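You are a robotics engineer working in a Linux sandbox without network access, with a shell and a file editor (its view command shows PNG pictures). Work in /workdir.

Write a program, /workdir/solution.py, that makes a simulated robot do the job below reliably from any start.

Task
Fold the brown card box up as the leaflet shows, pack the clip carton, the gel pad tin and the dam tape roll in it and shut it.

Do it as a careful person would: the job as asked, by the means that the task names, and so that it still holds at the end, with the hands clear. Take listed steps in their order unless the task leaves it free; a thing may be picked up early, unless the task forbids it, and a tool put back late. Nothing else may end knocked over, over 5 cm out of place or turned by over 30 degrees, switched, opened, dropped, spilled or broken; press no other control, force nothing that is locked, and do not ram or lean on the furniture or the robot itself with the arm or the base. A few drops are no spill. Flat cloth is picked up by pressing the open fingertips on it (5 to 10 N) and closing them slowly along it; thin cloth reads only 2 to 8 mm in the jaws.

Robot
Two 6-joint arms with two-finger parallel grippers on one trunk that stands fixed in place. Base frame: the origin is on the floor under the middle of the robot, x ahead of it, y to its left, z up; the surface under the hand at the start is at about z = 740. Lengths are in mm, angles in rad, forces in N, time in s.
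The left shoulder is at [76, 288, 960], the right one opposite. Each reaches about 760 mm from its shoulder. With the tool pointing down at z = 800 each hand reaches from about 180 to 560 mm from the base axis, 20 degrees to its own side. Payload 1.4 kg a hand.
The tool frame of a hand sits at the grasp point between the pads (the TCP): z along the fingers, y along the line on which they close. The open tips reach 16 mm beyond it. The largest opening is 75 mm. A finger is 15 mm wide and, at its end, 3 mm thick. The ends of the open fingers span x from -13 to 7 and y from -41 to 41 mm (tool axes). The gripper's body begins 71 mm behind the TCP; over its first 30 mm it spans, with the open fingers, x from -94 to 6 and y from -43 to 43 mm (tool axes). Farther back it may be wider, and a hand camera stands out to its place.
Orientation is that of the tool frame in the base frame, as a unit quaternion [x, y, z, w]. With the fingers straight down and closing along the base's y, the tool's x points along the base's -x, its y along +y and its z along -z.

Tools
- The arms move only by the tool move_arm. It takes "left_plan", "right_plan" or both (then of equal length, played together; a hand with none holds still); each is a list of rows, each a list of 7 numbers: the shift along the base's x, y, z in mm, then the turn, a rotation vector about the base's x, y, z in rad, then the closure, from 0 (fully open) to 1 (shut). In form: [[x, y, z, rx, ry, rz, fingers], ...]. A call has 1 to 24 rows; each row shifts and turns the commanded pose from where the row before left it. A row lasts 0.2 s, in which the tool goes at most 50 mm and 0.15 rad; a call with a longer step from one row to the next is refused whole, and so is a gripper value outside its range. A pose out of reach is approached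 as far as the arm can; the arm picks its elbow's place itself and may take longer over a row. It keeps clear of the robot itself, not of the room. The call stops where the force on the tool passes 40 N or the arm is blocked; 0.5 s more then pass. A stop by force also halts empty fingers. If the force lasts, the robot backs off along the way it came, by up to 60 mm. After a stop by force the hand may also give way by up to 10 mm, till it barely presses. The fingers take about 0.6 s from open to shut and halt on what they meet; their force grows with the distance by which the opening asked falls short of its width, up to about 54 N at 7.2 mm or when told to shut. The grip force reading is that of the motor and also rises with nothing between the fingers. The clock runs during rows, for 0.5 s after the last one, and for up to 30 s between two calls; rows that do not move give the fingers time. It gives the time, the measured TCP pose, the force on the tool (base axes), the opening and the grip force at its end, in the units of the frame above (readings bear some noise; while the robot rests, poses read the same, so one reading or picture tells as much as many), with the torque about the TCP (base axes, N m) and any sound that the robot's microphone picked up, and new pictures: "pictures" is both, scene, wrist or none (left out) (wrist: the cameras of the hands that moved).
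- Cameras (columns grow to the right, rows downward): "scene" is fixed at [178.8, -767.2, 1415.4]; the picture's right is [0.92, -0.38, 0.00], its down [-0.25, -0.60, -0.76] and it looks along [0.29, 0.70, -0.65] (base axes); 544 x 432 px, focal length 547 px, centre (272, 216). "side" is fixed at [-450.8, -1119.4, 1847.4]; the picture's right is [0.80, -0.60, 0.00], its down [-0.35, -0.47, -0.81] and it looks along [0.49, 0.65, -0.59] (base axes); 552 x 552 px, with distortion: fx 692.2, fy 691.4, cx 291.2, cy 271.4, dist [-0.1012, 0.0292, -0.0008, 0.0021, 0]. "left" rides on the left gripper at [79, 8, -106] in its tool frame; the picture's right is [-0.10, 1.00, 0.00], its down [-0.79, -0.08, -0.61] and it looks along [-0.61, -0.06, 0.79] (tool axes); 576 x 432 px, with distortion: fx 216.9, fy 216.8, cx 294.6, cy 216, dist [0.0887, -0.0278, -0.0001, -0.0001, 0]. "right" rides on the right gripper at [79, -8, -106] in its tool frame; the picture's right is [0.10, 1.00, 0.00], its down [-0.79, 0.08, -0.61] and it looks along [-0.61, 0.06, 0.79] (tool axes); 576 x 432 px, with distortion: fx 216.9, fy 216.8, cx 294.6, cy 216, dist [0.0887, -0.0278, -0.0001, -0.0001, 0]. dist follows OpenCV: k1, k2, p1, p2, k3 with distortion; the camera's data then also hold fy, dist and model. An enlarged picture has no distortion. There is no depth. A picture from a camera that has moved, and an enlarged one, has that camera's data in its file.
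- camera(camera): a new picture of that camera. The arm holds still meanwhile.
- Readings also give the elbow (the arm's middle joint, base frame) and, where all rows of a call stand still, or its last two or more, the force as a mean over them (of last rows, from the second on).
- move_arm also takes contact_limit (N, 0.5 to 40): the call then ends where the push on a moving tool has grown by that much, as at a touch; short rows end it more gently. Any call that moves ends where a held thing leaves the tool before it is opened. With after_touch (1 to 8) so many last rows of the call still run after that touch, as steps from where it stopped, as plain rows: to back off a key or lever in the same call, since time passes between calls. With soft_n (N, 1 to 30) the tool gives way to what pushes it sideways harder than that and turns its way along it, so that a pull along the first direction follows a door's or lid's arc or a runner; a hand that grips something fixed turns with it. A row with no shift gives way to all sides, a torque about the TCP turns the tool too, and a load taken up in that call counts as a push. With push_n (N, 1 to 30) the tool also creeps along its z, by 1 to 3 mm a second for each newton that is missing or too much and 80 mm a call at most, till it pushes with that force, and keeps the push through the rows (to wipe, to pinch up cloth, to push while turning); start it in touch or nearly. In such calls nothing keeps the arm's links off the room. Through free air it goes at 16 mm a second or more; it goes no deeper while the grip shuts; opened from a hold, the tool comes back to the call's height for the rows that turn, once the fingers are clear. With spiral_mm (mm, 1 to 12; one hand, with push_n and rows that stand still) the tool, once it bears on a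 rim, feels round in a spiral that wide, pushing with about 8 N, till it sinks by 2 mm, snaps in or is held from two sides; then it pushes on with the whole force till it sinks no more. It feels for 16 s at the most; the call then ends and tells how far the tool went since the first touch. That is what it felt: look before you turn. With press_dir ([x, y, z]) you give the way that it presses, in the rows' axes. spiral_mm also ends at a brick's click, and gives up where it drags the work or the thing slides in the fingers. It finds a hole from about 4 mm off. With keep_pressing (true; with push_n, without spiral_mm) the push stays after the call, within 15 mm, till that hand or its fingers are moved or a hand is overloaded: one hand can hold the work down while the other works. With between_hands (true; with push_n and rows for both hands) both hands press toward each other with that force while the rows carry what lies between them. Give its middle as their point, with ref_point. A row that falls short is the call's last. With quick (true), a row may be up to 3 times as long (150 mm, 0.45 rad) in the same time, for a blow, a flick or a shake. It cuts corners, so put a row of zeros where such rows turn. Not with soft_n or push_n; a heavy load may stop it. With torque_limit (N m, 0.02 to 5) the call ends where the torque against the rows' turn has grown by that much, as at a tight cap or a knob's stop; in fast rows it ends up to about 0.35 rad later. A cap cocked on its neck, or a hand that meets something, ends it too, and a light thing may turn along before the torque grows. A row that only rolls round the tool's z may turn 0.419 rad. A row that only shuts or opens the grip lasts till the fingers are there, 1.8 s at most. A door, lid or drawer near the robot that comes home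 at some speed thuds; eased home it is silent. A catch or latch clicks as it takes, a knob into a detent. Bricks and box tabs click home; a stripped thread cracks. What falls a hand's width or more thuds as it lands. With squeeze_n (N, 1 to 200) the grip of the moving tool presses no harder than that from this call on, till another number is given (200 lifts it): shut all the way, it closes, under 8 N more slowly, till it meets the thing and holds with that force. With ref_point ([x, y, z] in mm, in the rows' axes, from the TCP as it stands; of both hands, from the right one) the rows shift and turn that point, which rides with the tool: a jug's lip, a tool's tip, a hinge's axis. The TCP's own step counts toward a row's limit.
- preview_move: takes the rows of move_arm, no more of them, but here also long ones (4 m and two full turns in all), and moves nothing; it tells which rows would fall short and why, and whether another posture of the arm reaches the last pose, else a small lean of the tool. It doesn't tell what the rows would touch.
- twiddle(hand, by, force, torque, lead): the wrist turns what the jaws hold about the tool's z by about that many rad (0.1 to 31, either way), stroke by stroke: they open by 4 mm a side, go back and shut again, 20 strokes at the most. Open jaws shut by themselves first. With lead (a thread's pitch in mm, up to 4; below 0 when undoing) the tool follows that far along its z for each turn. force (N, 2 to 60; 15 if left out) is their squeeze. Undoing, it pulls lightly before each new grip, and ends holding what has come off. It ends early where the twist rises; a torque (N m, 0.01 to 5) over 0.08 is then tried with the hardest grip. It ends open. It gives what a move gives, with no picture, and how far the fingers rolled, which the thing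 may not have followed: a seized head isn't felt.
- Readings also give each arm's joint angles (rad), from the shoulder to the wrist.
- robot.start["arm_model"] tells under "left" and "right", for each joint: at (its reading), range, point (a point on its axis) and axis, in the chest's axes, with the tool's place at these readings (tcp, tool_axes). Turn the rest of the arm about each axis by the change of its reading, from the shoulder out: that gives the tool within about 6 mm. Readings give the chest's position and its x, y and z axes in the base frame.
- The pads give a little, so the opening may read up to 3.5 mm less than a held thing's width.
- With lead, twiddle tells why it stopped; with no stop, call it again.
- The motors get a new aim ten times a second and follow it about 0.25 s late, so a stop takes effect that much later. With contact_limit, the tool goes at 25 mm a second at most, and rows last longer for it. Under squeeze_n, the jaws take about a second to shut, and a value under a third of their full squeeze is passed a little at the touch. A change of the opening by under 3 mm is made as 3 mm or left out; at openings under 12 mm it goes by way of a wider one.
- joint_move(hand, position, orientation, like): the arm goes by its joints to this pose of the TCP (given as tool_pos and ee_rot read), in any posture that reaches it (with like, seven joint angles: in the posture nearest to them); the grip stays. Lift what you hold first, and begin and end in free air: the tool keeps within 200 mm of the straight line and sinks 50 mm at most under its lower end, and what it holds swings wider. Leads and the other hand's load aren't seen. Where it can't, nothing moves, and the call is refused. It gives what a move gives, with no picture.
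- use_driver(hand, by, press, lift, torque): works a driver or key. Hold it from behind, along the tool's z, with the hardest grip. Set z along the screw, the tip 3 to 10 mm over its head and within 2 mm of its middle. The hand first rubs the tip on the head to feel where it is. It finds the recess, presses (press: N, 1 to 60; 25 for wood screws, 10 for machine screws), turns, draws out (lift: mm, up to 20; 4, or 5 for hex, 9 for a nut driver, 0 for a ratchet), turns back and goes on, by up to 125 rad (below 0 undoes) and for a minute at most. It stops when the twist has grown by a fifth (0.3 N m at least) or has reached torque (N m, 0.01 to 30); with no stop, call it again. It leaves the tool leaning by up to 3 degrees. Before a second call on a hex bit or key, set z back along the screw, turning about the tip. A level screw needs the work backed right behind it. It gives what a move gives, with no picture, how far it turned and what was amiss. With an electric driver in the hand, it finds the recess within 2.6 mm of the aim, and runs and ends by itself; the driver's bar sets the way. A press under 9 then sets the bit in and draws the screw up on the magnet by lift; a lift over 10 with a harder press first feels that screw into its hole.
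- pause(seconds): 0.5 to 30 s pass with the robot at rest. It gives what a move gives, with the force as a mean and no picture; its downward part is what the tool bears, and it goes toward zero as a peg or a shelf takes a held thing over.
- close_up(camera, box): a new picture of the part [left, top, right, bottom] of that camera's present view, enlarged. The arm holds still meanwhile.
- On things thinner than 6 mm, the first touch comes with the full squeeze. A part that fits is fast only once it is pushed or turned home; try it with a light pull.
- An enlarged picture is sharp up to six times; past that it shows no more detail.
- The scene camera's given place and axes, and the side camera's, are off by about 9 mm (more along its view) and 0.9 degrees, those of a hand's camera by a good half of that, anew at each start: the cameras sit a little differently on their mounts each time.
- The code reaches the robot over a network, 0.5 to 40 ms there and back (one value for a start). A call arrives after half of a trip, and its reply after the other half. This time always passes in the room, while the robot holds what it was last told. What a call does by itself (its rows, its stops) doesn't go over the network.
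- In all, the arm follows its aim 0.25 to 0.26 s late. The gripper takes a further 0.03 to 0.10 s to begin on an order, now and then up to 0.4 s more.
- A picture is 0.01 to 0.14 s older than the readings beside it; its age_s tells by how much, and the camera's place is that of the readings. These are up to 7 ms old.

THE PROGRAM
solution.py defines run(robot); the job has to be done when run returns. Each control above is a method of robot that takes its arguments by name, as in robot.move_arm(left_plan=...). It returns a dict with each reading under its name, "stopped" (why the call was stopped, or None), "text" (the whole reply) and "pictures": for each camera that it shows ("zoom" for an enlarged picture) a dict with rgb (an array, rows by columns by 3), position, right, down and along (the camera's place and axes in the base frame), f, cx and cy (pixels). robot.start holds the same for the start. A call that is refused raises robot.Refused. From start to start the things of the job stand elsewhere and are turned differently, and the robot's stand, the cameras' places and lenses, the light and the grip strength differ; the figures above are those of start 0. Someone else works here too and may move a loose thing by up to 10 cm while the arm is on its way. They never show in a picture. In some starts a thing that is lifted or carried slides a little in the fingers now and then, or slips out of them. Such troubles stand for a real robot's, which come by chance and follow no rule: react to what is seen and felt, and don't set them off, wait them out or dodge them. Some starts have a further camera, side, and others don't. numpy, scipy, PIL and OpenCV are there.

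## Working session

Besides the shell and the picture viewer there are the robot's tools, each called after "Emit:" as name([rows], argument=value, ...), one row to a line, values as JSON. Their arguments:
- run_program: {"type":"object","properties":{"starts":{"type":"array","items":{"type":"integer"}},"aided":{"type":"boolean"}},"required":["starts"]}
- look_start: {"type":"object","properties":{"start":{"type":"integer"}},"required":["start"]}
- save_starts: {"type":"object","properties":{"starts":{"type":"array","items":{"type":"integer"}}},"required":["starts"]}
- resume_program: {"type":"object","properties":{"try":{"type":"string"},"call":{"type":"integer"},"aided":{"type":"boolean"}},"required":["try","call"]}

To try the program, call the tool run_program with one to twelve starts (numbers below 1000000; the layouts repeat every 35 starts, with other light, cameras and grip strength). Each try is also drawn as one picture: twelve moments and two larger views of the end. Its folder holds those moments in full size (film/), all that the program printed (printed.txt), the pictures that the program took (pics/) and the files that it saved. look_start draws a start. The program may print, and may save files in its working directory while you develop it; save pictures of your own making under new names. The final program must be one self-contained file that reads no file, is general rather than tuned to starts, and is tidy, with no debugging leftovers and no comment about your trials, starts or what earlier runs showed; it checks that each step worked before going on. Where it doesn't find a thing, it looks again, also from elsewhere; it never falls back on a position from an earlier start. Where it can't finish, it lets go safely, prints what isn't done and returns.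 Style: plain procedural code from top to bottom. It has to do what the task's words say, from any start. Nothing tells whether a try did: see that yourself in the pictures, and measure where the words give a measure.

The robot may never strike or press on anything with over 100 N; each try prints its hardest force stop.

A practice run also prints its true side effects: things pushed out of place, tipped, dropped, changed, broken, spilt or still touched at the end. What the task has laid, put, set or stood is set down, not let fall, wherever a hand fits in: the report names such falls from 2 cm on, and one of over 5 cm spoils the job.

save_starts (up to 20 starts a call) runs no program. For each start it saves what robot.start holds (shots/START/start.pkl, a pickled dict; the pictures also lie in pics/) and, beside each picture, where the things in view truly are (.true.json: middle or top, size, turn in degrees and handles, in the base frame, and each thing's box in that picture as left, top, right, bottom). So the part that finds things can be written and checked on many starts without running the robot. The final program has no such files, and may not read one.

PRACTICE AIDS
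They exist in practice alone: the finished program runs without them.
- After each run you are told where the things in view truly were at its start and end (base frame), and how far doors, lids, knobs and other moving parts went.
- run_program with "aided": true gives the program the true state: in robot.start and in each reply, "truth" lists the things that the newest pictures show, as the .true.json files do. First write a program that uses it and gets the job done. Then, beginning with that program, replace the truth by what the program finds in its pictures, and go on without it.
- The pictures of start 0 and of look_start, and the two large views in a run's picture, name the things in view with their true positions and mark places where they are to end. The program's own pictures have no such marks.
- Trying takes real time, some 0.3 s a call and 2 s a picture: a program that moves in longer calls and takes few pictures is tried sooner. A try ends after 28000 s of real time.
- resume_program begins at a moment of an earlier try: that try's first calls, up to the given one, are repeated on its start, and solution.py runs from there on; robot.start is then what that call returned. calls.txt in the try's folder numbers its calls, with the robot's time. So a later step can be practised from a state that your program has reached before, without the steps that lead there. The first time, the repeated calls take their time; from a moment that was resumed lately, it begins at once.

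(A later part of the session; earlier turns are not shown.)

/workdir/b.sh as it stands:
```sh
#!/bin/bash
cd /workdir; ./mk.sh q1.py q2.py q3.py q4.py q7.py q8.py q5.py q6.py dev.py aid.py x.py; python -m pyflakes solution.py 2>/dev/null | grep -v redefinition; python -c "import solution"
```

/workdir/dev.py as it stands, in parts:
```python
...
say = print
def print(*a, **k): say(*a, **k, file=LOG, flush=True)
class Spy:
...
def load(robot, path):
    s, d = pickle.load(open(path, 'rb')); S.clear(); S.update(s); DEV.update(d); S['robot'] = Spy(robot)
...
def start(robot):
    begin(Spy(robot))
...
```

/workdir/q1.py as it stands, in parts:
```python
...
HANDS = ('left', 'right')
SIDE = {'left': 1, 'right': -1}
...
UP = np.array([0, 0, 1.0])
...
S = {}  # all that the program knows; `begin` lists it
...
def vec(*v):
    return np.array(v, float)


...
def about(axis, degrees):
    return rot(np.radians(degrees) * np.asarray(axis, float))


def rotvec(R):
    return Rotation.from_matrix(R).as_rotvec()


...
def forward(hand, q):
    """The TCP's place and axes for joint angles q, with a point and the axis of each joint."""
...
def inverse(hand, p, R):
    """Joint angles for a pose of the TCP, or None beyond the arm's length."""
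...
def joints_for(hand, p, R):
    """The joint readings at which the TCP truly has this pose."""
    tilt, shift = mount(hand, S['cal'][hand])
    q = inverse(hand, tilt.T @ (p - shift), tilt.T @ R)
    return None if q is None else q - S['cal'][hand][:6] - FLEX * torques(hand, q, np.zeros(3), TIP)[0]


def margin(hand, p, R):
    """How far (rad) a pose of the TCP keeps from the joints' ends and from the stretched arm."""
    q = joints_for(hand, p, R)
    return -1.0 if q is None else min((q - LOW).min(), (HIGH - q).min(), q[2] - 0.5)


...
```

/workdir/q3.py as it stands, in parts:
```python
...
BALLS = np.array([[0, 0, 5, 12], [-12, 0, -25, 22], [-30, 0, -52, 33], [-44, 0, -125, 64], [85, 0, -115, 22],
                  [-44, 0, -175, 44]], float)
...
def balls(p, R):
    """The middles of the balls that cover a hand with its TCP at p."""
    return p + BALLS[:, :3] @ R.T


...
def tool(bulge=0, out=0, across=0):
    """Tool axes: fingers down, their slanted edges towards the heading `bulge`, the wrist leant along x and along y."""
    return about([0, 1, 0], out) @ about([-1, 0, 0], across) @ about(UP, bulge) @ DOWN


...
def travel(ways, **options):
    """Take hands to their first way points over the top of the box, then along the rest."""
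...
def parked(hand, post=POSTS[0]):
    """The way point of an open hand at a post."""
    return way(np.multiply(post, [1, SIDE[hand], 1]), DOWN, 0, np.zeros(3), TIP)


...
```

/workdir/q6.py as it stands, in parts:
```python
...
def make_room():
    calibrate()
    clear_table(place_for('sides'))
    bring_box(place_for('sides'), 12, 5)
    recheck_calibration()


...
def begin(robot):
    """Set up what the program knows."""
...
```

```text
truly, at the start (base frame, mm): brown card box middle [470.0, -60.0, 741.0], turned -176.0 degrees; clip carton middle [251.0, -397.0, 750.0], turned 49.0 degrees; brown card box inside top [470.0, -62.0, 743.0], turned -176.0 degrees; gel pad tin middle [416.0, -415.0, 749.0], turned 79.0 degrees; dam tape roll middle [508.0, 177.0, 749.0], turned -170.0 degrees; brown card box right front ear middle [352.0, 27.0, 741.0], turned to -0.0 degrees (shut 90.0, open 0.0); brown card box right lid wing middle [383.0, -252.0, 741.0], turned to 0.0 degrees (shut 90.0, open 0.0); brown card box right side middle [359.0, -68.0, 741.0], turned to -0.0 degrees (shut 90.0, open 0.0); brown card box right back ear middle [366.0, -161.0, 741.0], turned to 0.0 degrees (shut 90.0, open 0.0); brown card box wall top middle [461.0, 61.0, 741.0], turned to -0.0 degrees (shut 90.0, open 0.0); brown card box inner wall middle [459.0, 89.0, 741.0], turned to 0.0 degrees (shut 90.0, open 0.0); brown card box front wall middle [463.0, 34.0, 741.0], turned to -0.0 degrees (shut 90.0, open 0.0); brown card box lid middle [483.0, -242.0, 741.0], turned to -0.0 degrees (shut 90.0, open 0.0); brown card box back wall middle [477.0, -153.0, 741.0], turned to -0.0 degrees (shut 90.0, open 0.0); brown card box lid flap middle [489.0, -325.0, 741.0], turned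 to 0.0 degrees (shut 90.0, open 0.0); brown card box left lid wing middle [583.0, -237.0, 741.0], turned to 0.0 degrees (shut 90.0, open 0.0)
truly, at the end (base frame, mm): brown card box middle [384.0, -30.0, 741.0], turned 0.0 degrees; clip carton middle [430.0, -28.0, 753.0], turned 91.0 degrees; brown card box inside top [384.0, -29.0, 743.0], turned 0.0 degrees; gel pad tin middle [375.0, -3.0, 752.0], turned 79.0 degrees; dam tape roll middle [336.0, -48.0, 752.0], turned -170.0 degrees; brown card box left front ear middle [326.0, -96.0, 766.0], turned to 89.6 degrees (shut 90.0, open 0.0); brown card box wall top middle [383.0, -96.0, 791.0], turned to 88.9 degrees (shut 90.0, open 0.0); brown card box front wall middle [383.0, -100.0, 766.0], turned to 89.4 degrees (shut 90.0, open 0.0); brown card box inner wall middle [383.0, -93.0, 767.0], turned to 90.3 degrees (shut 90.0, open 0.0); brown card box lid flap middle [383.0, -88.0, 769.0], turned to 87.3 degrees (shut 90.0, open 0.0); brown card box left back ear middle [325.0, 36.0, 766.0], turned to 89.5 degrees (shut 90.0, open 0.0); brown card box left side middle [297.0, -30.0, 766.0], turned to 90.2 degrees (shut 90.0, open 0.0); brown card box left lid wing middle [301.0, -26.0, 772.0], turned to 88.7 degrees (shut 90.0, open 0.0); brown card box back wall middle [384.0, 40.0, 766.0], turned to 88.0 degrees (shut 90.0, open 0.0); brown card box lid middle [384.0, -24.0, 790.0], turned to 92.5 degrees (shut 90.0, open 0.0); brown card box right back ear middle [443.0, 35.0, 766.0], turned to 89.4 degrees (shut 90.0, open 0.0)
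truly, parts that move: brown card box right front ear turns from 90 (shut) to 0 (open) degrees: -0 at the start, -9 to 154.3 on the way, 89.6 at the end; brown card box right lid wing turns from 90 (shut) to 0 (open) degrees: 0 at the start, 0 to 150.8 on the way, 88.5 at the end; brown card box right side turns from 90 (shut) to 0 (open) degrees: -0 at the start, -0 to 138.9 on the way, 89.3 at the end; brown card box right back ear turns from 90 (shut) to 0 (open) degrees: 0 at the start, -8.9 to 152.6 on the way, 89.4 at the end; brown card box wall top turns from 90 (shut) to 0 (open) degrees: -0 at the start, -0.4 to 98 on the way, 88.9 at the end; brown card box inner wall turns from 90 (shut) to 0 (open) degrees: 0 at the start, 0 to 110 on the way, 90.3 at the end; brown card box front wall turns from 90 (shut) to 0 (open) degrees: -0 at the start, -1.1 to 90.8 on the way, 89.4 at the end; brown card box lid turns from 90 (shut) to 0 (open) degrees: -0 at the start, -0.8 to 92.5 on the way, 92.5 at the end
Drawing back: a move was cut short (out of reach)
Drawing back: a move was cut short (out of reach)
The box is folded, packed and shut.

start 29: the program ran to its end; ended at 267 s after 75 calls; force stops 0; side effects: none; picture: runs/099_start29/film.png
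truly, at the start (base frame, mm): brown card box middle [366.0, 159.0, 741.0], turned -128.0 degrees; clip carton middle [269.0, -55.0, 750.0], turned 13.0 degrees; brown card box inside top [367.0, 158.0, 743.0], turned -128.0 degrees; gel pad tin middle [262.0, -209.0, 749.0], turned -128.0 degrees; dam tape roll middle [224.0, 369.0, 749.0], turned 138.0 degrees; brown card box right side middle [298.0, 71.0, 741.0], turned to 0.0 degrees (shut 90.0, open 0.0); brown card box right back ear middle [372.0, 14.0, 741.0], turned to 0.0 degrees (shut 90.0, open 0.0); brown card box inner wall middle [247.0, 250.0, 741.0], turned to -0.0 degrees (shut 90.0, open 0.0); brown card box wall top middle [269.0, 233.0, 741.0], turned to -0.0 degrees (shut 90.0, open 0.0); brown card box front wall middle [291.0, 216.0, 741.0], turned to -0.0 degrees (shut 90.0, open 0.0); brown card box left front ear middle [358.0, 305.0, 741.0], turned to -0.0 degrees (shut 90.0, open 0.0); brown card box right front ear middle [223.0, 129.0, 741.0], turned to -0.0 degrees (shut 90.0, open 0.0); brown card box right lid wing middle [451.0, -34.0, 741.0], turned to 0.0 degrees (shut 90.0, open 0.0); brown card box back wall middle [440.0, 102.0, 741.0], turned to -0.0 degrees (shut 90.0, open 0.0); brown card box left side middle [433.0, 247.0, 741.0], turned to 0.0 degrees (shut 90.0, open 0.0); brown card box lid middle [510.0, 48.0, 741.0], turned to -0.0 degrees (shut 90.0, open 0.0)
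truly, at the end (base frame, mm): brown card box middle [366.0, 159.0, 741.0], turned -128.0 degrees; clip carton middle [418.0, -405.0, 750.0], turned 15.0 degrees; brown card box inside top [367.0, 158.0, 743.0], turned -128.0 degrees; gel pad tin middle [198.0, -179.0, 749.0], turned -135.0 degrees; dam tape roll middle [224.0, 369.0, 749.0], turned 138.0 degrees; brown card box left front ear middle [358.0, 305.0, 741.0], turned to -0.0 degrees (shut 90.0, open 0.0); brown card box inner wall middle [247.0, 250.0, 741.0], turned to -0.0 degrees (shut 90.0, open 0.0); brown card box wall top middle [269.0, 233.0, 741.0], turned to -0.0 degrees (shut 90.0, open 0.0); brown card box front wall middle [291.0, 216.0, 741.0], turned to -0.0 degrees (shut 90.0, open 0.0); brown card box left side middle [433.0, 247.0, 741.0], turned to 0.0 degrees (shut 90.0, open 0.0); brown card box right front ear middle [223.0, 129.0, 741.0], turned to -0.0 degrees (shut 90.0, open 0.0); brown card box left back ear middle [507.0, 190.0, 741.0], turned to 0.0 degrees (shut 90.0, open 0.0); brown card box right side middle [298.0, 71.0, 741.0], turned to 0.0 degrees (shut 90.0, open 0.0); brown card box back wall middle [440.0, 102.0, 741.0], turned to -0.0 degrees (shut 90.0, open 0.0); brown card box right lid wing middle [451.0, -34.0, 741.0], turned to 0.0 degrees (shut 90.0, open 0.0); brown card box right back ear middle [372.0, 14.0, 741.0], turned to 0.0 degrees (shut 90.0, open 0.0)
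truly, parts that move: brown card box right side turns from 90 (shut) to 0 (open) degrees: 0 at the start, 0 to 0 on the way, 0 at the end; brown card box right back ear turns from 90 (shut) to 0 (open) degrees: 0 at the start, 0 to 0 on the way, 0 at the end; brown card box inner wall turns from 90 (shut) to 0 (open) degrees: -0 at the start, -0 to -0 on the way, -0 at the end; brown card box wall top turns from 90 (shut) to 0 (open) degrees: -0 at the start, -0 to -0 on the way, -0 at the end; brown card box front wall turns from 90 (shut) to 0 (open) degrees: -0 at the start, -0 to -0 on the way, -0 at the end; brown card box left front ear turns from 90 (shut) to 0 (open) degrees: -0 at the start, -0 to -0 on the way, -0 at the end; brown card box right front ear turns from 90 (shut) to 0 (open) degrees: -0 at the start, -0 to -0 on the way, -0 at the end; brown card box right lid wing turns from 90 (shut) to 0 (open) degrees: 0 at the start, 0 to 0 on the way, 0 at the end
Drawing back: the hand missed the gel pad tin
Drawing back: a move was cut short (out of reach)
Drawing back: a move was cut short (out of reach)
Drawing back: a move was cut short (out of reach)
Drawing back: a move was cut short (out of reach)
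Giving up: the gel pad tin is in the way. Not done: making room for the box, folding the sides up, folding the ears in, rolling the front wall, folding the back wall, the wings and the flap, packing, shutting the lid

start 30: the program ran to its end; ended at 1273 s after 471 calls; force stops 0; side effects: none; picture: runs/099_start30/film.png
truly, at the start (base frame, mm): brown card box middle [413.0, 84.0, 741.0], turned -58.0 degrees; clip carton middle [560.0, -207.0, 750.0], turned 47.0 degrees; brown card box inside top [414.0, 85.0, 743.0], turned -58.0 degrees; gel pad tin middle [470.0, -158.0, 749.0], turned 62.0 degrees; dam tape roll middle [305.0, 311.0, 749.0], turned -77.0 degrees; brown card box left front ear middle [273.0, 129.0, 741.0], turned to -0.0 degrees (shut 90.0, open 0.0); brown card box left side middle [354.0, 179.0, 741.0], turned to -0.0 degrees (shut 90.0, open 0.0); brown card box front wall middle [333.0, 35.0, 741.0], turned to -0.0 degrees (shut 90.0, open 0.0); brown card box wall top middle [309.0, 20.0, 741.0], turned to -0.0 degrees (shut 90.0, open 0.0); brown card box inner wall middle [286.0, 6.0, 741.0], turned to 0.0 degrees (shut 90.0, open 0.0); brown card box left back ear middle [433.0, 228.0, 741.0], turned to 0.0 degrees (shut 90.0, open 0.0); brown card box back wall middle [492.0, 134.0, 741.0], turned to -0.0 degrees (shut 90.0, open 0.0); brown card box right front ear middle [390.0, -60.0, 741.0], turned to -0.0 degrees (shut 90.0, open 0.0); brown card box right side middle [471.0, -10.0, 741.0], turned to -0.0 degrees (shut 90.0, open 0.0); brown card box left lid wing middle [517.0, 267.0, 741.0], turned to 0.0 degrees (shut 90.0, open 0.0); brown card box lid middle [568.0, 180.0, 741.0], turned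 to -0.0 degrees (shut 90.0, open 0.0)
truly, at the end (base frame, mm): brown card box middle [385.0, -32.0, 741.0], turned -2.0 degrees; clip carton middle [431.0, -35.0, 753.0], turned 89.0 degrees; brown card box inside top [385.0, -31.0, 743.0], turned -2.0 degrees; gel pad tin middle [373.0, -9.0, 752.0], turned 62.0 degrees; dam tape roll middle [341.0, -51.0, 752.0], turned -76.0 degrees; brown card box wall top middle [383.0, -98.0, 791.0], turned to 88.6 degrees (shut 90.0, open 0.0); brown card box left front ear middle [326.0, -96.0, 766.0], turned to 89.6 degrees (shut 90.0, open 0.0); brown card box front wall middle [383.0, -102.0, 766.0], turned to 89.4 degrees (shut 90.0, open 0.0); brown card box inner wall middle [383.0, -95.0, 767.0], turned to 90.5 degrees (shut 90.0, open 0.0); brown card box lid flap middle [383.0, -90.0, 769.0], turned to 86.5 degrees (shut 90.0, open 0.0); brown card box right front ear middle [440.0, -100.0, 766.0], turned to 89.6 degrees (shut 90.0, open 0.0); brown card box left back ear middle [329.0, 35.0, 765.0], turned to 89.5 degrees (shut 90.0, open 0.0); brown card box left side middle [299.0, -30.0, 766.0], turned to 91.0 degrees (shut 90.0, open 0.0); brown card box left lid wing middle [303.0, -25.0, 771.0], turned to 88.4 degrees (shut 90.0, open 0.0); brown card box back wall middle [387.0, 38.0, 766.0], turned to 87.4 degrees (shut 90.0, open 0.0); brown card box lid middle [385.0, -25.0, 790.0], turned to 93.1 degrees (shut 90.0, open 0.0)
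truly, parts that move: brown card box left front ear turns from 90 (shut) to 0 (open) degrees: -0 at the start, -9.4 to 153.7 on the way, 89.6 at the end; brown card box left side turns from 90 (shut) to 0 (open) degrees: -0 at the start, -0 to 139.1 on the way, 91 at the end; brown card box front wall turns from 90 (shut) to 0 (open) degrees: -0 at the start, -1.6 to 91 on the way, 89.4 at the end; brown card box wall top turns from 90 (shut) to 0 (open) degrees: -0 at the start, -0.4 to 98.1 on the way, 88.6 at the end; brown card box inner wall turns from 90 (shut) to 0 (open) degrees: 0 at the start, 0 to 107.6 on the way, 90.5 at the end; brown card box left back ear turns from 90 (shut) to 0 (open) degrees: 0 at the start, -9.4 to 154.6 on the way, 89.5 at the end; brown card box back wall turns from 90 (shut) to 0 (open) degrees: -0 at the start, -1.6 to 90.5 on the way, 87.4 at the end; brown card box right front ear turns from 90 (shut) to 0 (open) degrees: -0 at the start, -9.5 to 154.1 on the way, 89.6 at the end
Drawing back: the hand missed the clip carton
Drawing back: a move was cut short (stopped in row 12 (right hand): the held thing left the tool; the commanded pose is now the measured one)
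The box is folded, packed and shut.

start 31: the program ran to its end; ended at 1186 s after 437 calls; force stops 0; side effects: none; picture: runs/099_start31/film.png
truly, at the start (base frame, mm): brown card box middle [377.0, 31.0, 741.0], turned -80.0 degrees; clip carton middle [478.0, -144.0, 750.0], turned 4.0 degrees; brown card box inside top [378.0, 31.0, 743.0], turned -80.0 degrees; gel pad tin middle [466.0, -229.0, 749.0], turned -54.0 degrees; dam tape roll middle [339.0, 312.0, 749.0], turned 145.0 degrees; brown card box right front ear middle [303.0, -95.0, 741.0], turned to -0.0 degrees (shut 90.0, open 0.0); brown card box left side middle [357.0, 140.0, 741.0], turned to 0.0 degrees (shut 90.0, open 0.0); brown card box left front ear middle [264.0, 123.0, 741.0], turned to -0.0 degrees (shut 90.0, open 0.0); brown card box front wall middle [284.0, 14.0, 741.0], turned to -0.0 degrees (shut 90.0, open 0.0); brown card box right side middle [396.0, -79.0, 741.0], turned to 0.0 degrees (shut 90.0, open 0.0); brown card box wall top middle [257.0, 9.0, 741.0], turned to -0.0 degrees (shut 90.0, open 0.0); brown card box inner wall middle [230.0, 4.0, 741.0], turned to -0.0 degrees (shut 90.0, open 0.0); brown card box left back ear middle [449.0, 156.0, 741.0], turned to 0.0 degrees (shut 90.0, open 0.0); brown card box back wall middle [469.0, 47.0, 741.0], turned to -0.0 degrees (shut 90.0, open 0.0); brown card box right back ear middle [488.0, -62.0, 741.0], turned to 0.0 degrees (shut 90.0, open 0.0); brown card box left lid wing middle [541.0, 162.0, 741.0], turned to 0.0 degrees (shut 90.0, open 0.0)
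truly, at the end (base frame, mm): brown card box middle [388.0, -30.0, 741.0], turned -1.0 degrees; clip carton middle [436.0, -27.0, 753.0], turned 88.0 degrees; brown card box inside top [388.0, -28.0, 743.0], turned -1.0 degrees; gel pad tin middle [379.0, -4.0, 752.0], turned -55.0 degrees; dam tape roll middle [340.0, -48.0, 752.0], turned 150.0 degrees; brown card box left front ear middle [330.0, -95.0, 766.0], turned to 89.6 degrees (shut 90.0, open 0.0); brown card box wall top middle [387.0, -96.0, 791.0], turned to 89.5 degrees (shut 90.0, open 0.0); brown card box front wall middle [387.0, -99.0, 766.0], turned to 89.4 degrees (shut 90.0, open 0.0); brown card box inner wall middle [387.0, -92.0, 766.0], turned to 89.7 degrees (shut 90.0, open 0.0); brown card box lid flap middle [387.0, -88.0, 770.0], turned to 87.0 degrees (shut 90.0, open 0.0); brown card box right front ear middle [444.0, -97.0, 766.0], turned to 89.6 degrees (shut 90.0, open 0.0); brown card box left back ear middle [331.0, 37.0, 766.0], turned to 89.5 degrees (shut 90.0, open 0.0); brown card box back wall middle [390.0, 40.0, 766.0], turned to 87.4 degrees (shut 90.0, open 0.0); brown card box left side middle [302.0, -28.0, 766.0], turned to 90.6 degrees (shut 90.0, open 0.0); brown card box left lid wing middle [306.0, -24.0, 772.0], turned to 88.9 degrees (shut 90.0, open 0.0); brown card box lid middle [388.0, -23.0, 790.0], turned to 92.6 degrees (shut 90.0, open 0.0)
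truly, parts that move: brown card box right front ear turns from 90 (shut) to 0 (open) degrees: -0 at the start, -13.1 to 151.5 on the way, 89.6 at the end; brown card box left side turns from 90 (shut) to 0 (open) degrees: 0 at the start, 0 to 137.7 on the way, 90.6 at the end; brown card box left front ear turns from 90 (shut) to 0 (open) degrees: -0 at the start, -6.5 to 153.5 on the way, 89.6 at the end; brown card box front wall turns from 90 (shut) to 0 (open) degrees: -0 at the start, -1.9 to 91 on the way, 89.4 at the end; brown card box right side turns from 90 (shut) to 0 (open) degrees: 0 at the start, 0 to 140.9 on the way, 89.4 at the end; brown card box wall top turns from 90 (shut) to 0 (open) degrees: -0 at the start, -0.5 to 98.5 on the way, 89.5 at the end; brown card box inner wall turns from 90 (shut) to 0 (open) degrees: -0 at the start, -0 to 110.2 on the way, 89.7 at the end; brown card box left back ear turns from 90 (shut) to 0 (open) degrees: 0 at the start, -6.4 to 153.7 on the way, 89.5 at the end
The box is folded, packed and shut.

start 32: the program ran to its end; ended at 1344 s after 500 calls; force stops 1, the hardest at 40 N; side effects: none; picture: runs/099_start32/film.png
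truly, at the start (base frame, mm): brown card box middle [445.0, 45.0, 741.0], turned 105.0 degrees; clip carton middle [453.0, -304.0, 750.0], turned -77.0 degrees; brown card box inside top [443.0, 45.0, 743.0], turned 105.0 degrees; gel pad tin middle [433.0, -171.0, 749.0], turned 62.0 degrees; dam tape roll middle [485.0, 322.0, 749.0], turned 157.0 degrees; brown card box right back ear middle [325.0, 128.0, 741.0], turned to 0.0 degrees (shut 90.0, open 0.0); brown card box right side middle [415.0, 153.0, 741.0], turned to 0.0 degrees (shut 90.0, open 0.0); brown card box left lid wing middle [292.0, -100.0, 741.0], turned to 0.0 degrees (shut 90.0, open 0.0); brown card box left back ear middle [384.0, -86.0, 741.0], turned to 0.0 degrees (shut 90.0, open 0.0); brown card box right lid wing middle [239.0, 93.0, 741.0], turned to 0.0 degrees (shut 90.0, open 0.0); brown card box back wall middle [354.0, 21.0, 741.0], turned to -0.0 degrees (shut 90.0, open 0.0); brown card box right front ear middle [507.0, 177.0, 741.0], turned to -0.0 degrees (shut 90.0, open 0.0); brown card box left side middle [474.0, -62.0, 741.0], turned to -0.0 degrees (shut 90.0, open 0.0); brown card box lid middle [269.0, -3.0, 741.0], turned to -0.0 degrees (shut 90.0, open 0.0); brown card box front wall middle [535.0, 70.0, 741.0], turned to -0.0 degrees (shut 90.0, open 0.0); brown card box wall top middle [562.0, 77.0, 741.0], turned to -0.0 degrees (shut 90.0, open 0.0)
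truly, at the end (base frame, mm): brown card box middle [380.0, -35.0, 741.0], turned -2.0 degrees; clip carton middle [429.0, -34.0, 753.0], turned 87.0 degrees; brown card box inside top [380.0, -33.0, 743.0], turned -2.0 degrees; gel pad tin middle [370.0, -6.0, 752.0], turned 63.0 degrees; dam tape roll middle [332.0, -54.0, 752.0], turned 155.0 degrees; brown card box left front ear middle [321.0, -99.0, 766.0], turned to 89.6 degrees (shut 90.0, open 0.0); brown card box wall top middle [378.0, -101.0, 791.0], turned to 89.9 degrees (shut 90.0, open 0.0); brown card box front wall middle [378.0, -104.0, 766.0], turned to 89.4 degrees (shut 90.0, open 0.0); brown card box inner wall middle [378.0, -97.0, 766.0], turned to 89.3 degrees (shut 90.0, open 0.0); brown card box lid flap middle [379.0, -93.0, 769.0], turned to 86.6 degrees (shut 90.0, open 0.0); brown card box right front ear middle [436.0, -103.0, 766.0], turned to 89.6 degrees (shut 90.0, open 0.0); brown card box left back ear middle [323.0, 33.0, 766.0], turned to 89.4 degrees (shut 90.0, open 0.0); brown card box left side middle [294.0, -32.0, 766.0], turned to 89.9 degrees (shut 90.0, open 0.0); brown card box back wall middle [383.0, 35.0, 766.0], turned to 87.4 degrees (shut 90.0, open 0.0); brown card box left lid wing middle [298.0, -28.0, 772.0], turned to 88.3 degrees (shut 90.0, open 0.0); brown card box lid middle [381.0, -28.0, 790.0], turned to 93.0 degrees (shut 90.0, open 0.0)
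truly, parts that move: brown card box right back ear turns from 90 (shut) to 0 (open) degrees: 0 at the start, -12.3 to 153.4 on the way, 89.4 at the end; brown card box right side turns from 90 (shut) to 0 (open) degrees: 0 at the start, 0 to 140.5 on the way, 89.3 at the end; brown card box left lid wing turns from 90 (shut) to 0 (open) degrees: 0 at the start, 0 to 149.8 on the way, 88.3 at the end; brown card box left back ear turns from 90 (shut) to 0 (open) degrees: 0 at the start, -8.2 to 154.1 on the way, 89.4 at the end; brown card box right lid wing turns from 90 (shut) to 0 (open) degrees: 0 at the start, -0.1 to 151.2 on the way, 88.8 at the end; brown card box back wall turns from 90 (shut) to 0 (open) degrees: -0 at the start, -1.1 to 90.5 on the way, 87.4 at the end; brown card box right front ear turns from 90 (shut) to 0 (open) degrees: -0 at the start, -12.4 to 153.8 on the way, 89.6 at the end; brown card box left side turns from 90 (shut) to 0 (open) degrees: -0 at the start, -0 to 138.5 on the way, 89.9 at the end
Drawing back: a move was cut short (out of reach)
Drawing back: the hand missed the gel pad tin
The box is folded, packed and shut.

start 33: the program ran to its end; ended at 1187 s after 439 calls; force stops 0; side effects: none; picture: runs/099_start33/film.png
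truly, at the start (base frame, mm): brown card box middle [327.0, 100.0, 741.0], turned -129.0 degrees; clip carton middle [326.0, -124.0, 750.0], turned 0.0 degrees; brown card box inside top [328.0, 99.0, 743.0], turned -129.0 degrees; gel pad tin middle [460.0, -227.0, 749.0], turned 87.0 degrees; dam tape roll middle [337.0, 357.0, 749.0], turned 99.0 degrees; brown card box right back ear middle [330.0, -45.0, 741.0], turned to 0.0 degrees (shut 90.0, open 0.0); brown card box right side middle [257.0, 13.0, 741.0], turned to -0.0 degrees (shut 90.0, open 0.0); brown card box front wall middle [254.0, 159.0, 741.0], turned to -0.0 degrees (shut 90.0, open 0.0); brown card box wall top middle [232.0, 176.0, 741.0], turned to -0.0 degrees (shut 90.0, open 0.0); brown card box inner wall middle [211.0, 194.0, 741.0], turned to 0.0 degrees (shut 90.0, open 0.0); brown card box left front ear middle [323.0, 246.0, 741.0], turned to -0.0 degrees (shut 90.0, open 0.0); brown card box right lid wing middle [408.0, -95.0, 741.0], turned to 0.0 degrees (shut 90.0, open 0.0); brown card box left side middle [397.0, 186.0, 741.0], turned to -0.0 degrees (shut 90.0, open 0.0); brown card box right front ear middle [183.0, 73.0, 741.0], turned to -0.0 degrees (shut 90.0, open 0.0); brown card box back wall middle [400.0, 41.0, 741.0], turned to -0.0 degrees (shut 90.0, open 0.0); brown card box lid middle [469.0, -15.0, 741.0], turned to -0.0 degrees (shut 90.0, open 0.0)
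truly, at the end (base frame, mm): brown card box middle [385.0, -25.0, 741.0], turned -1.0 degrees; clip carton middle [432.0, -25.0, 753.0], turned 88.0 degrees; brown card box inside top [385.0, -23.0, 743.0], turned -1.0 degrees; gel pad tin middle [374.0, 3.0, 752.0], turned 89.0 degrees; dam tape roll middle [340.0, -43.0, 752.0], turned 98.0 degrees; brown card box left front ear middle [326.0, -90.0, 766.0], turned to 89.6 degrees (shut 90.0, open 0.0); brown card box wall top middle [383.0, -91.0, 791.0], turned to 89.7 degrees (shut 90.0, open 0.0); brown card box front wall middle [383.0, -94.0, 766.0], turned to 89.4 degrees (shut 90.0, open 0.0); brown card box inner wall middle [383.0, -87.0, 766.0], turned to 89.5 degrees (shut 90.0, open 0.0); brown card box lid flap middle [384.0, -83.0, 769.0], turned to 86.5 degrees (shut 90.0, open 0.0); brown card box right front ear middle [441.0, -92.0, 766.0], turned to 89.6 degrees (shut 90.0, open 0.0); brown card box left back ear middle [327.0, 42.0, 766.0], turned to 89.4 degrees (shut 90.0, open 0.0); brown card box left side middle [298.0, -23.0, 766.0], turned to 89.3 degrees (shut 90.0, open 0.0); brown card box back wall middle [387.0, 45.0, 766.0], turned to 87.5 degrees (shut 90.0, open 0.0); brown card box left lid wing middle [303.0, -19.0, 771.0], turned to 88.6 degrees (shut 90.0, open 0.0); brown card box lid middle [385.0, -18.0, 790.0], turned to 93.2 degrees (shut 90.0, open 0.0)
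truly, parts that move: brown card box right back ear turns from 90 (shut) to 0 (open) degrees: 0 at the start, -11.1 to 154.3 on the way, 89.4 at the end; brown card box right side turns from 90 (shut) to 0 (open) degrees: -0 at the start, -0 to 139.9 on the way, 89.3 at the end; brown card box front wall turns from 90 (shut) to 0 (open) degrees: -0 at the start, -1.6 to 91.2 on the way, 89.4 at the end; brown card box wall top turns from 90 (shut) to 0 (open) degrees: -0 at the start, -0.2 to 97.9 on the way, 89.7 at the end; brown card box inner wall turns from 90 (shut) to 0 (open) degrees: 0 at the start, 0 to 104.3 on the way, 89.5 at the end; brown card box left front ear turns from 90 (shut) to 0 (open) degrees: -0 at the start, -8.5 to 154.1 on the way, 89.6 at the end; brown card box right lid wing turns from 90 (shut) to 0 (open) degrees: 0 at the start, -0.4 to 150.7 on the way, 88.6 at the end; brown card box left side turns from 90 (shut) to 0 (open) degrees: -0 at the start, -0 to 138.6 on the way, 89.3 at the end
The box is folded, packed and shut.

start 34: the program ran to its end; ended at 1192 s after 433 calls; force stops 0; side effects: none; picture: runs/099_start34/film.png
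truly, at the start (base frame, mm): brown card box middle [387.0, -105.0, 741.0], turned -81.0 degrees; clip carton middle [433.0, -359.0, 750.0], turned -121.0 degrees; brown card box inside top [389.0, -104.0, 743.0], turned -81.0 degrees; gel pad tin middle [524.0, -294.0, 749.0], turned -167.0 degrees; dam tape roll middle [362.0, 144.0, 749.0], turned 166.0 degrees; brown card box left front ear middle [275.0, -11.0, 741.0], turned to -0.0 degrees (shut 90.0, open 0.0); brown card box right front ear middle [312.0, -230.0, 741.0], turned to -0.0 degrees (shut 90.0, open 0.0); brown card box left side middle [369.0, 5.0, 741.0], turned to 0.0 degrees (shut 90.0, open 0.0); brown card box right side middle [405.0, -214.0, 741.0], turned to 0.0 degrees (shut 90.0, open 0.0); brown card box front wall middle [295.0, -120.0, 741.0], turned to -0.0 degrees (shut 90.0, open 0.0); brown card box wall top middle [267.0, -125.0, 741.0], turned to -0.0 degrees (shut 90.0, open 0.0); brown card box inner wall middle [240.0, -129.0, 741.0], turned to -0.0 degrees (shut 90.0, open 0.0); brown card box left back ear middle [461.0, 20.0, 741.0], turned to 0.0 degrees (shut 90.0, open 0.0); brown card box right back ear middle [497.0, -199.0, 741.0], turned to 0.0 degrees (shut 90.0, open 0.0); brown card box back wall middle [480.0, -89.0, 741.0], turned to -0.0 degrees (shut 90.0, open 0.0); brown card box left lid wing middle [553.0, 25.0, 741.0], turned to 0.0 degrees (shut 90.0, open 0.0)
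truly, at the end (base frame, mm): brown card box middle [386.0, -25.0, 741.0], turned -1.0 degrees; clip carton middle [433.0, -27.0, 753.0], turned -91.0 degrees; brown card box inside top [387.0, -24.0, 743.0], turned -1.0 degrees; gel pad tin middle [378.0, 1.0, 752.0], turned 163.0 degrees; dam tape roll middle [337.0, -42.0, 752.0], turned 165.0 degrees; brown card box wall top middle [385.0, -91.0, 791.0], turned to 89.7 degrees (shut 90.0, open 0.0); brown card box left front ear middle [328.0, -90.0, 766.0], turned to 89.6 degrees (shut 90.0, open 0.0); brown card box front wall middle [385.0, -95.0, 766.0], turned to 89.4 degrees (shut 90.0, open 0.0); brown card box inner wall middle [385.0, -87.0, 766.0], turned to 89.5 degrees (shut 90.0, open 0.0); brown card box lid flap middle [385.0, -83.0, 769.0], turned to 87.0 degrees (shut 90.0, open 0.0); brown card box right front ear middle [443.0, -92.0, 766.0], turned to 89.6 degrees (shut 90.0, open 0.0); brown card box left back ear middle [328.0, 42.0, 766.0], turned to 89.4 degrees (shut 90.0, open 0.0); brown card box back wall middle [388.0, 45.0, 766.0], turned to 88.0 degrees (shut 90.0, open 0.0); brown card box left side middle [300.0, -24.0, 766.0], turned to 89.3 degrees (shut 90.0, open 0.0); brown card box left lid wing middle [304.0, -20.0, 771.0], turned to 88.7 degrees (shut 90.0, open 0.0); brown card box lid middle [387.0, -19.0, 790.0], turned to 92.7 degrees (shut 90.0, open 0.0)
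truly, parts that move: brown card box left front ear turns from 90 (shut) to 0 (open) degrees: -0 at the start, -7.1 to 153.9 on the way, 89.6 at the end; brown card box right front ear turns from 90 (shut) to 0 (open) degrees: -0 at the start, -13.4 to 153.6 on the way, 89.6 at the end; brown card box left side turns from 90 (shut) to 0 (open) degrees: 0 at the start, 0 to 138 on the way, 89.3 at the end; brown card box right side turns from 90 (shut) to 0 (open) degrees: 0 at the start, 0 to 141 on the way, 89.4 at the end; brown card box front wall turns from 90 (shut) to 0 (open) degrees: -0 at the start, -1.9 to 90.7 on the way, 89.4 at the end; brown card box wall top turns from 90 (shut) to 0 (open) degrees: -0 at the start, -0.3 to 98.1 on the way, 89.7 at the end; brown card box inner wall turns from 90 (shut) to 0 (open) degrees: -0 at the start, -0 to 109.5 on the way, 89.5 at the end; brown card box left back ear turns from 90 (shut) to 0 (open) degrees: 0 at the start, -7.1 to 154.3 on the way, 89.4 at the end
The box is folded, packed and shut.
```

Emit:
save_starts(starts=[23,24,25,26,27,28,29,30,31,32,33,34])

```text
shots/23: start.pkl, pics/000_scene.true.json, pics/000_right.true.json, pics/000_left.true.json, pics/000_side.true.json
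shots/24: start.pkl, pics/000_scene.true.json, pics/000_right.true.json, pics/000_left.true.json, pics/000_side.true.json
shots/25: start.pkl, pics/000_scene.true.json, pics/000_right.true.json, pics/000_left.true.json, pics/000_side.true.json
shots/26: start.pkl, pics/000_scene.true.json, pics/000_right.true.json, pics/000_left.true.json, pics/000_side.true.json
shots/27: start.pkl, pics/000_scene.true.json, pics/000_right.true.json, pics/000_left.true.json, pics/000_side.true.json
shots/28: start.pkl, pics/000_scene.true.json, pics/000_right.true.json, pics/000_left.true.json, pics/000_side.true.json
shots/29: start.pkl, pics/000_scene.true.json, pics/000_right.true.json, pics/000_left.true.json, pics/000_side.true.json
shots/30: start.pkl, pics/000_scene.true.json, pics/000_right.true.json, pics/000_left.true.json, pics/000_side.true.json
shots/31: start.pkl, pics/000_scene.true.json, pics/000_right.true.json, pics/000_left.true.json, pics/000_side.true.json
shots/32: start.pkl, pics/000_scene.true.json, pics/000_right.true.json, pics/000_left.true.json, pics/000_side.true.json
shots/33: start.pkl, pics/000_scene.true.json, pics/000_right.true.json, pics/000_left.true.json, pics/000_side.true.json
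shots/34: start.pkl, pics/000_scene.true.json, pics/000_right.true.json, pics/000_left.true.json, pics/000_side.true.json
```

View /workdir/runs/099_start29/film.png

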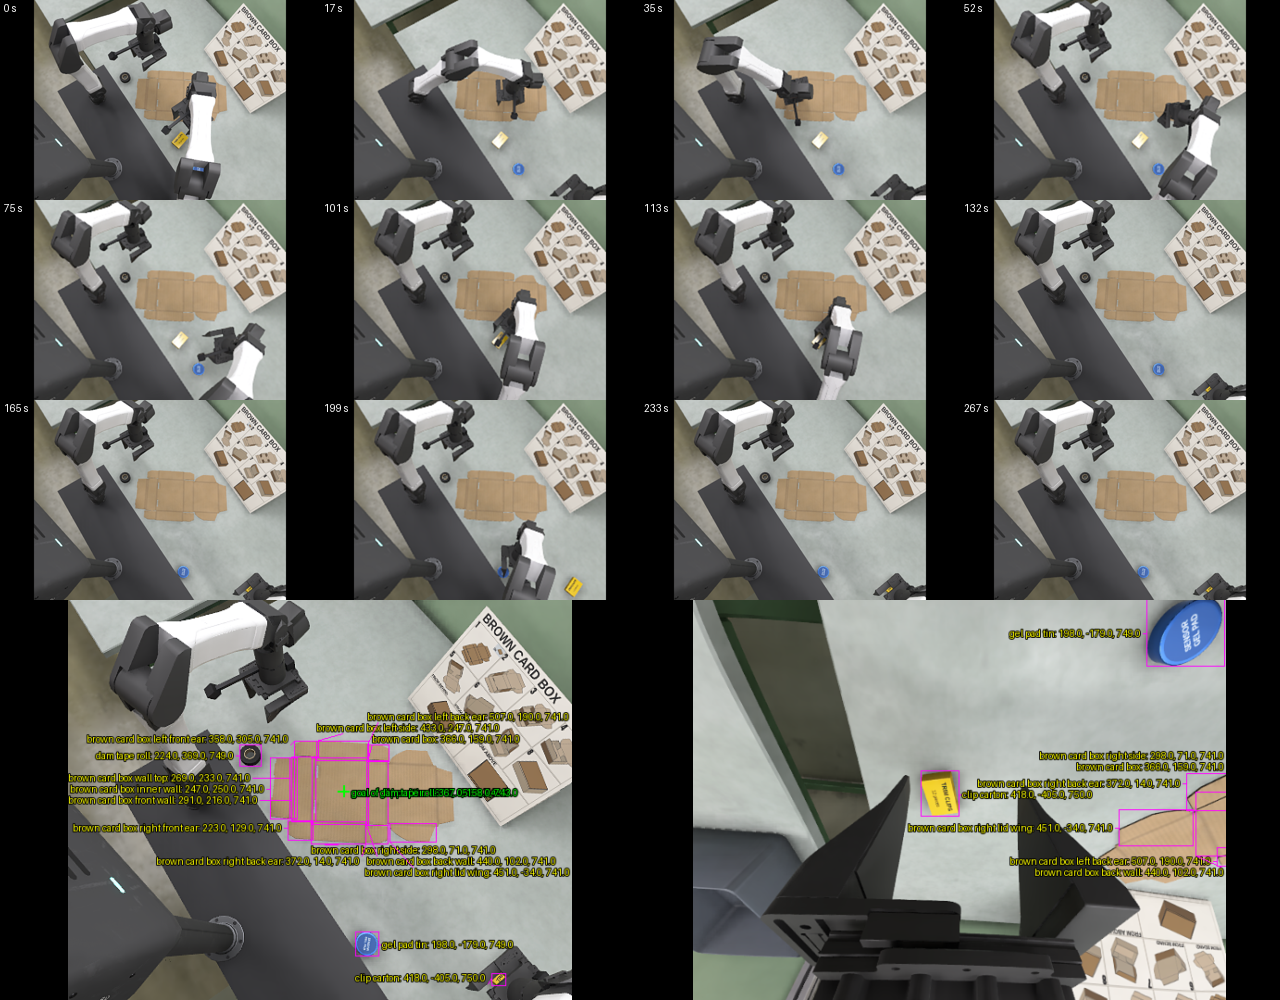

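```bash
cd /workdir; ls runs/099_start25/pics | tail -12; ls shots/0 shots/0/pics; python - <<'EOF'
import json,glob
f=glob.glob('/workdir/shots/0/**/*scene*.true.json',recursive=True)[0]; d=json.load(open(f)); print(type(d), [ (t['name']) for t in (d if isinstance(d,list) else d['things'])])
EOF
```

```text
506_left.json
506_left.png
506_right.json
506_right.png
507_zoom.json
507_zoom.png
533_left.json
533_left.png
533_right.json
533_right.png
534_zoom.json
534_zoom.png
shots/0:
pics
start.pkl

shots/0/pics:
000_left.json
000_left.png
000_left.true.json
000_right.json
000_right.png
000_right.true.json
000_scene.json
000_scene.png
000_scene.true.json
000_side.json
000_side.png
000_side.true.json
<class 'dict'> ['brown card box', 'clip carton', 'brown card box inside', 'gel pad tin', 'dam tape roll', 'brown card box left side', 'brown card box left front ear', 'brown card box left lid wing', 'brown card box left back ear', 'brown card box front wall', 'brown card box wall top', 'brown card box lid flap', 'brown card box lid', 'brown card box inner wall', 'brown card box back wall', 'brown card box right side']
```

```bash
cd /workdir && python - <<'EOF'
import cv2,numpy as np,json,glob,pickle
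ims=[cv2.imread(f'runs/099_start25/pics/{n}.png') for n in ('506_right','507_zoom','534_zoom')]
cv2.imwrite('pics/s.png',np.hstack([cv2.resize(i,(int(i.shape[1]*330/i.shape[0]),330)) for i in ims]))
L={}
for s in range(35):
    T={}
    for f in glob.glob(f'shots/{s}/pics/*.true.json'):
        d=json.load(open(f))
        for t in d['things']: T[t['name']]=t
    L[s]=T
    g=lambda n: '%4d %4d %4d'%(*T[n]['centre'][:2],T[n].get('yaw',0)) if n in T else '   -    -    -'
    print('%2d'%s,' | '.join(g(n) for n in ('brown card box','clip carton','gel pad tin','dam tape roll')),[k for k in T if not k.startswith(('brown','clip','gel','dam'))])
pickle.dump(L,open('layouts.pkl','wb'))
EOF
```

```text
 0  493 -165   -3 |  290   75  175 |  468 -421   92 |  348  253   -4 []
 1  490  -55  110 |  336 -298    6 |  553 -365  -60 |  309   32  104 []
 2  410   40  -60 |  284 -246 -103 |  396 -265 -176 |  381  395  132 []
 3  315  111  -98 |  367 -286  -19 |  457 -133 -148 |  415  521  -67 []
 4  457   44  -97 |  474 -180  127 |  388 -222   89 |  564  239   42 []
 5  402  100 -120 |  648 -156  -27 |  537 -195  -24 |  524  415  -78 []
 6  500  -35 -135 |  419 -306   60 |  429 -201 -110 |  456  244  -59 []
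 7  429   87 -108 |  501 -139   42 |  424 -242 -121 |  474  362  108 []
 8  404   41  -71 |  456 -155 -144 |  574 -188 -108 |  463  340   59 []
 9  475  -27  -26 |  362 -280  -78 |  541 -247 -145 |  461  353 -136 []
10  294  112  -95 |  276 -170   13 |  395 -113  -55 |  415  322 -111 []
11  423  109  142 |  511 -243 -114 |  402 -232  -41 |  304  317   80 []
12  316  -39  -86 |  433 -305   31 |  323 -341  -97 |  405  160 -166 []
13  456  141   84 |  330 -236  161 |  520 -215  -19 |  468  349 -128 []
14  460  130 -118 |  472 -173  -13 |  486  -73 -130 |  595  521   22 []
15  396   35  -13 |  259 -199  -35 |  375 -267  139 |  257  340  -87 []
16  349  143   40 |  301 -193 -133 |  235  -85  164 |  433  307  164 []
17  334    4  -71 |  494 -256  -28 |  508 -153 -114 |  376  270  173 []
18  344  -63  -92 |  225 -287  121 |  321 -286  -89 |  230  146 -112 []
19  461    2 -178 |  331 -407  138 |  306 -292  158 |  437  249 -169 []
20  537 -155  106 |  305 -404  161 |  504 -468 -153 |  602   73  151 []
21  439 -103  -85 |  464 -298 -149 |  451 -403   82 |  440   94   75 []
22  437  -28 -124 |  273 -229  147 |  437 -264    7 |  388  196  -92 []
23  411 -127  -58 |  415 -370  102 |  290 -376  -58 |  544  166  -60 []
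24  380   81  -52 |  694 -174  141 |  469 -201 -180 |  395  365  -55 []
25  453   79  -91 |  514 -116  159 |  287 -126  -49 |  333  297  163 []
26  463   -6  -83 |  511 -292 -101 |  662 -302   27 |  502  229  -75 []
27  449   90  -56 |  580 -178 -101 |  369 -178  -98 |  483  366 -117 []
28  470  -60 -176 |  251 -397   49 |  416 -415   79 |  508  177 -170 []
29  366  159 -128 |  269  -55   13 |  262 -209 -128 |  224  369  138 []
30  413   84  -58 |  560 -207   47 |  470 -158   62 |  305  311  -77 []
31  377   31  -80 |  478 -144    4 |  466 -229  -54 |  339  312  145 []
32  445   45  105 |  453 -304  -77 |  433 -171   62 |  485  322  157 []
33  327  100 -129 |  326 -124    0 |  460 -227   87 |  337  357   99 []
34  387 -105  -81 |  433 -359 -121 |  524 -294 -167 |  362  144  166 []
```

View /workdir/pics/s.png

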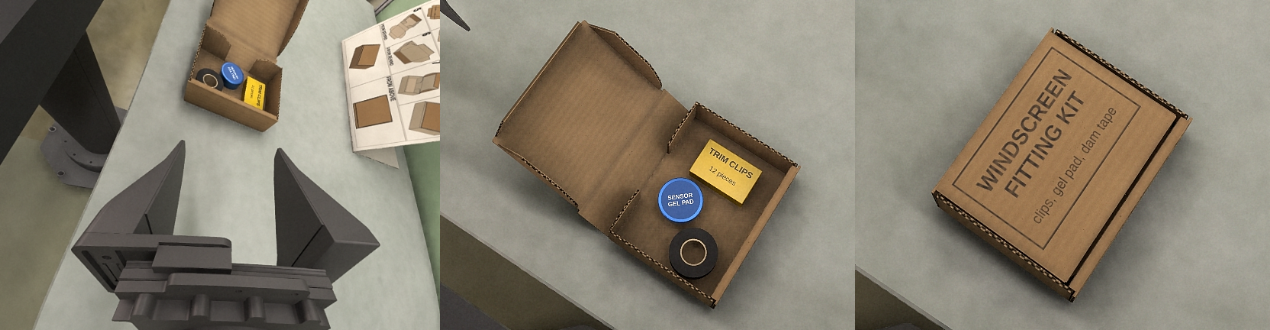

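```bash
cd /workdir && cat > x.py <<'EOF'
def run(robot):
    begin(Spy(robot))
    if abs(robot.start['truth'][0]['centre'][0] - 366) < 3:
        try: make_room()
        except Trouble as t: print('Giving', t)
        return
    travel({h: parked(h) for h in HANDS})
    rng = np.random.default_rng(0); out = []
    t0 = time.time()
    while len(out) < 900 and time.time() - t0 < 420:
        h = 'right' if len(out) % 4 else 'left'
        p = vec(rng.uniform(140, 300), SIDE[h] * rng.uniform(-60, 520), rng.choice([760, 800, 835]))
        R = about(UP, rng.uniform(-180, 180)) @ tool(0, rng.uniform(-42, 42), rng.uniform(-25, 25))
        if margin(h, p, R) < 0.05 or not 60 < (balls(p, R)[:, 0] - BALLS[:, 3]).min() < 200: continue
        q = joints_for(h, p, R); p, R = forward(h, q)[:2]
        q0 = inverse(h, *S['arm'][h]['sent']); poses = [S['arm'][h]['sent']] + [forward(h, q0 + (q - q0) * u)[:2] for u in (0.34, 0.67)]
        far = p + [90, 0, 20]
        poses = [poses[0], (far, R), (p, R)] if margin(h, far, R) > 0 and np.linalg.norm(rotvec(R @ poses[0][1].T)) < 1.5 else poses + [(p, R)]
        rows = [[*map(float, b[0] - a[0]), *map(float, rotvec(b[1] @ a[1].T)), 0.0] for a, b in zip(poses, poses[1:])]
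        try: r = robot.preview_move(**{h + '_plan': rows})['text']
        except robot.Refused as e: r = 'REFUSED ' + str(e)
        out.append((h, p, R, q, len(rows), r))
    pickle.dump(out, open('prev.pkl', 'wb')); say(len(out), time.time() - t0)
EOF
./b.sh; python -c "
import pickle; print(pickle.load(open('layouts.pkl','rb'))[29]['brown card box'])"
```

```text
{'name': 'brown card box', 'centre': [366.0, 159.0, 741.0], 'size': [173.0, 138.0, 3.0], 'yaw': -128.0, 'tilt': 0, 'foot_top_z': [740.0, 743.0], 'box': [169, 95, 295, 211]}
```

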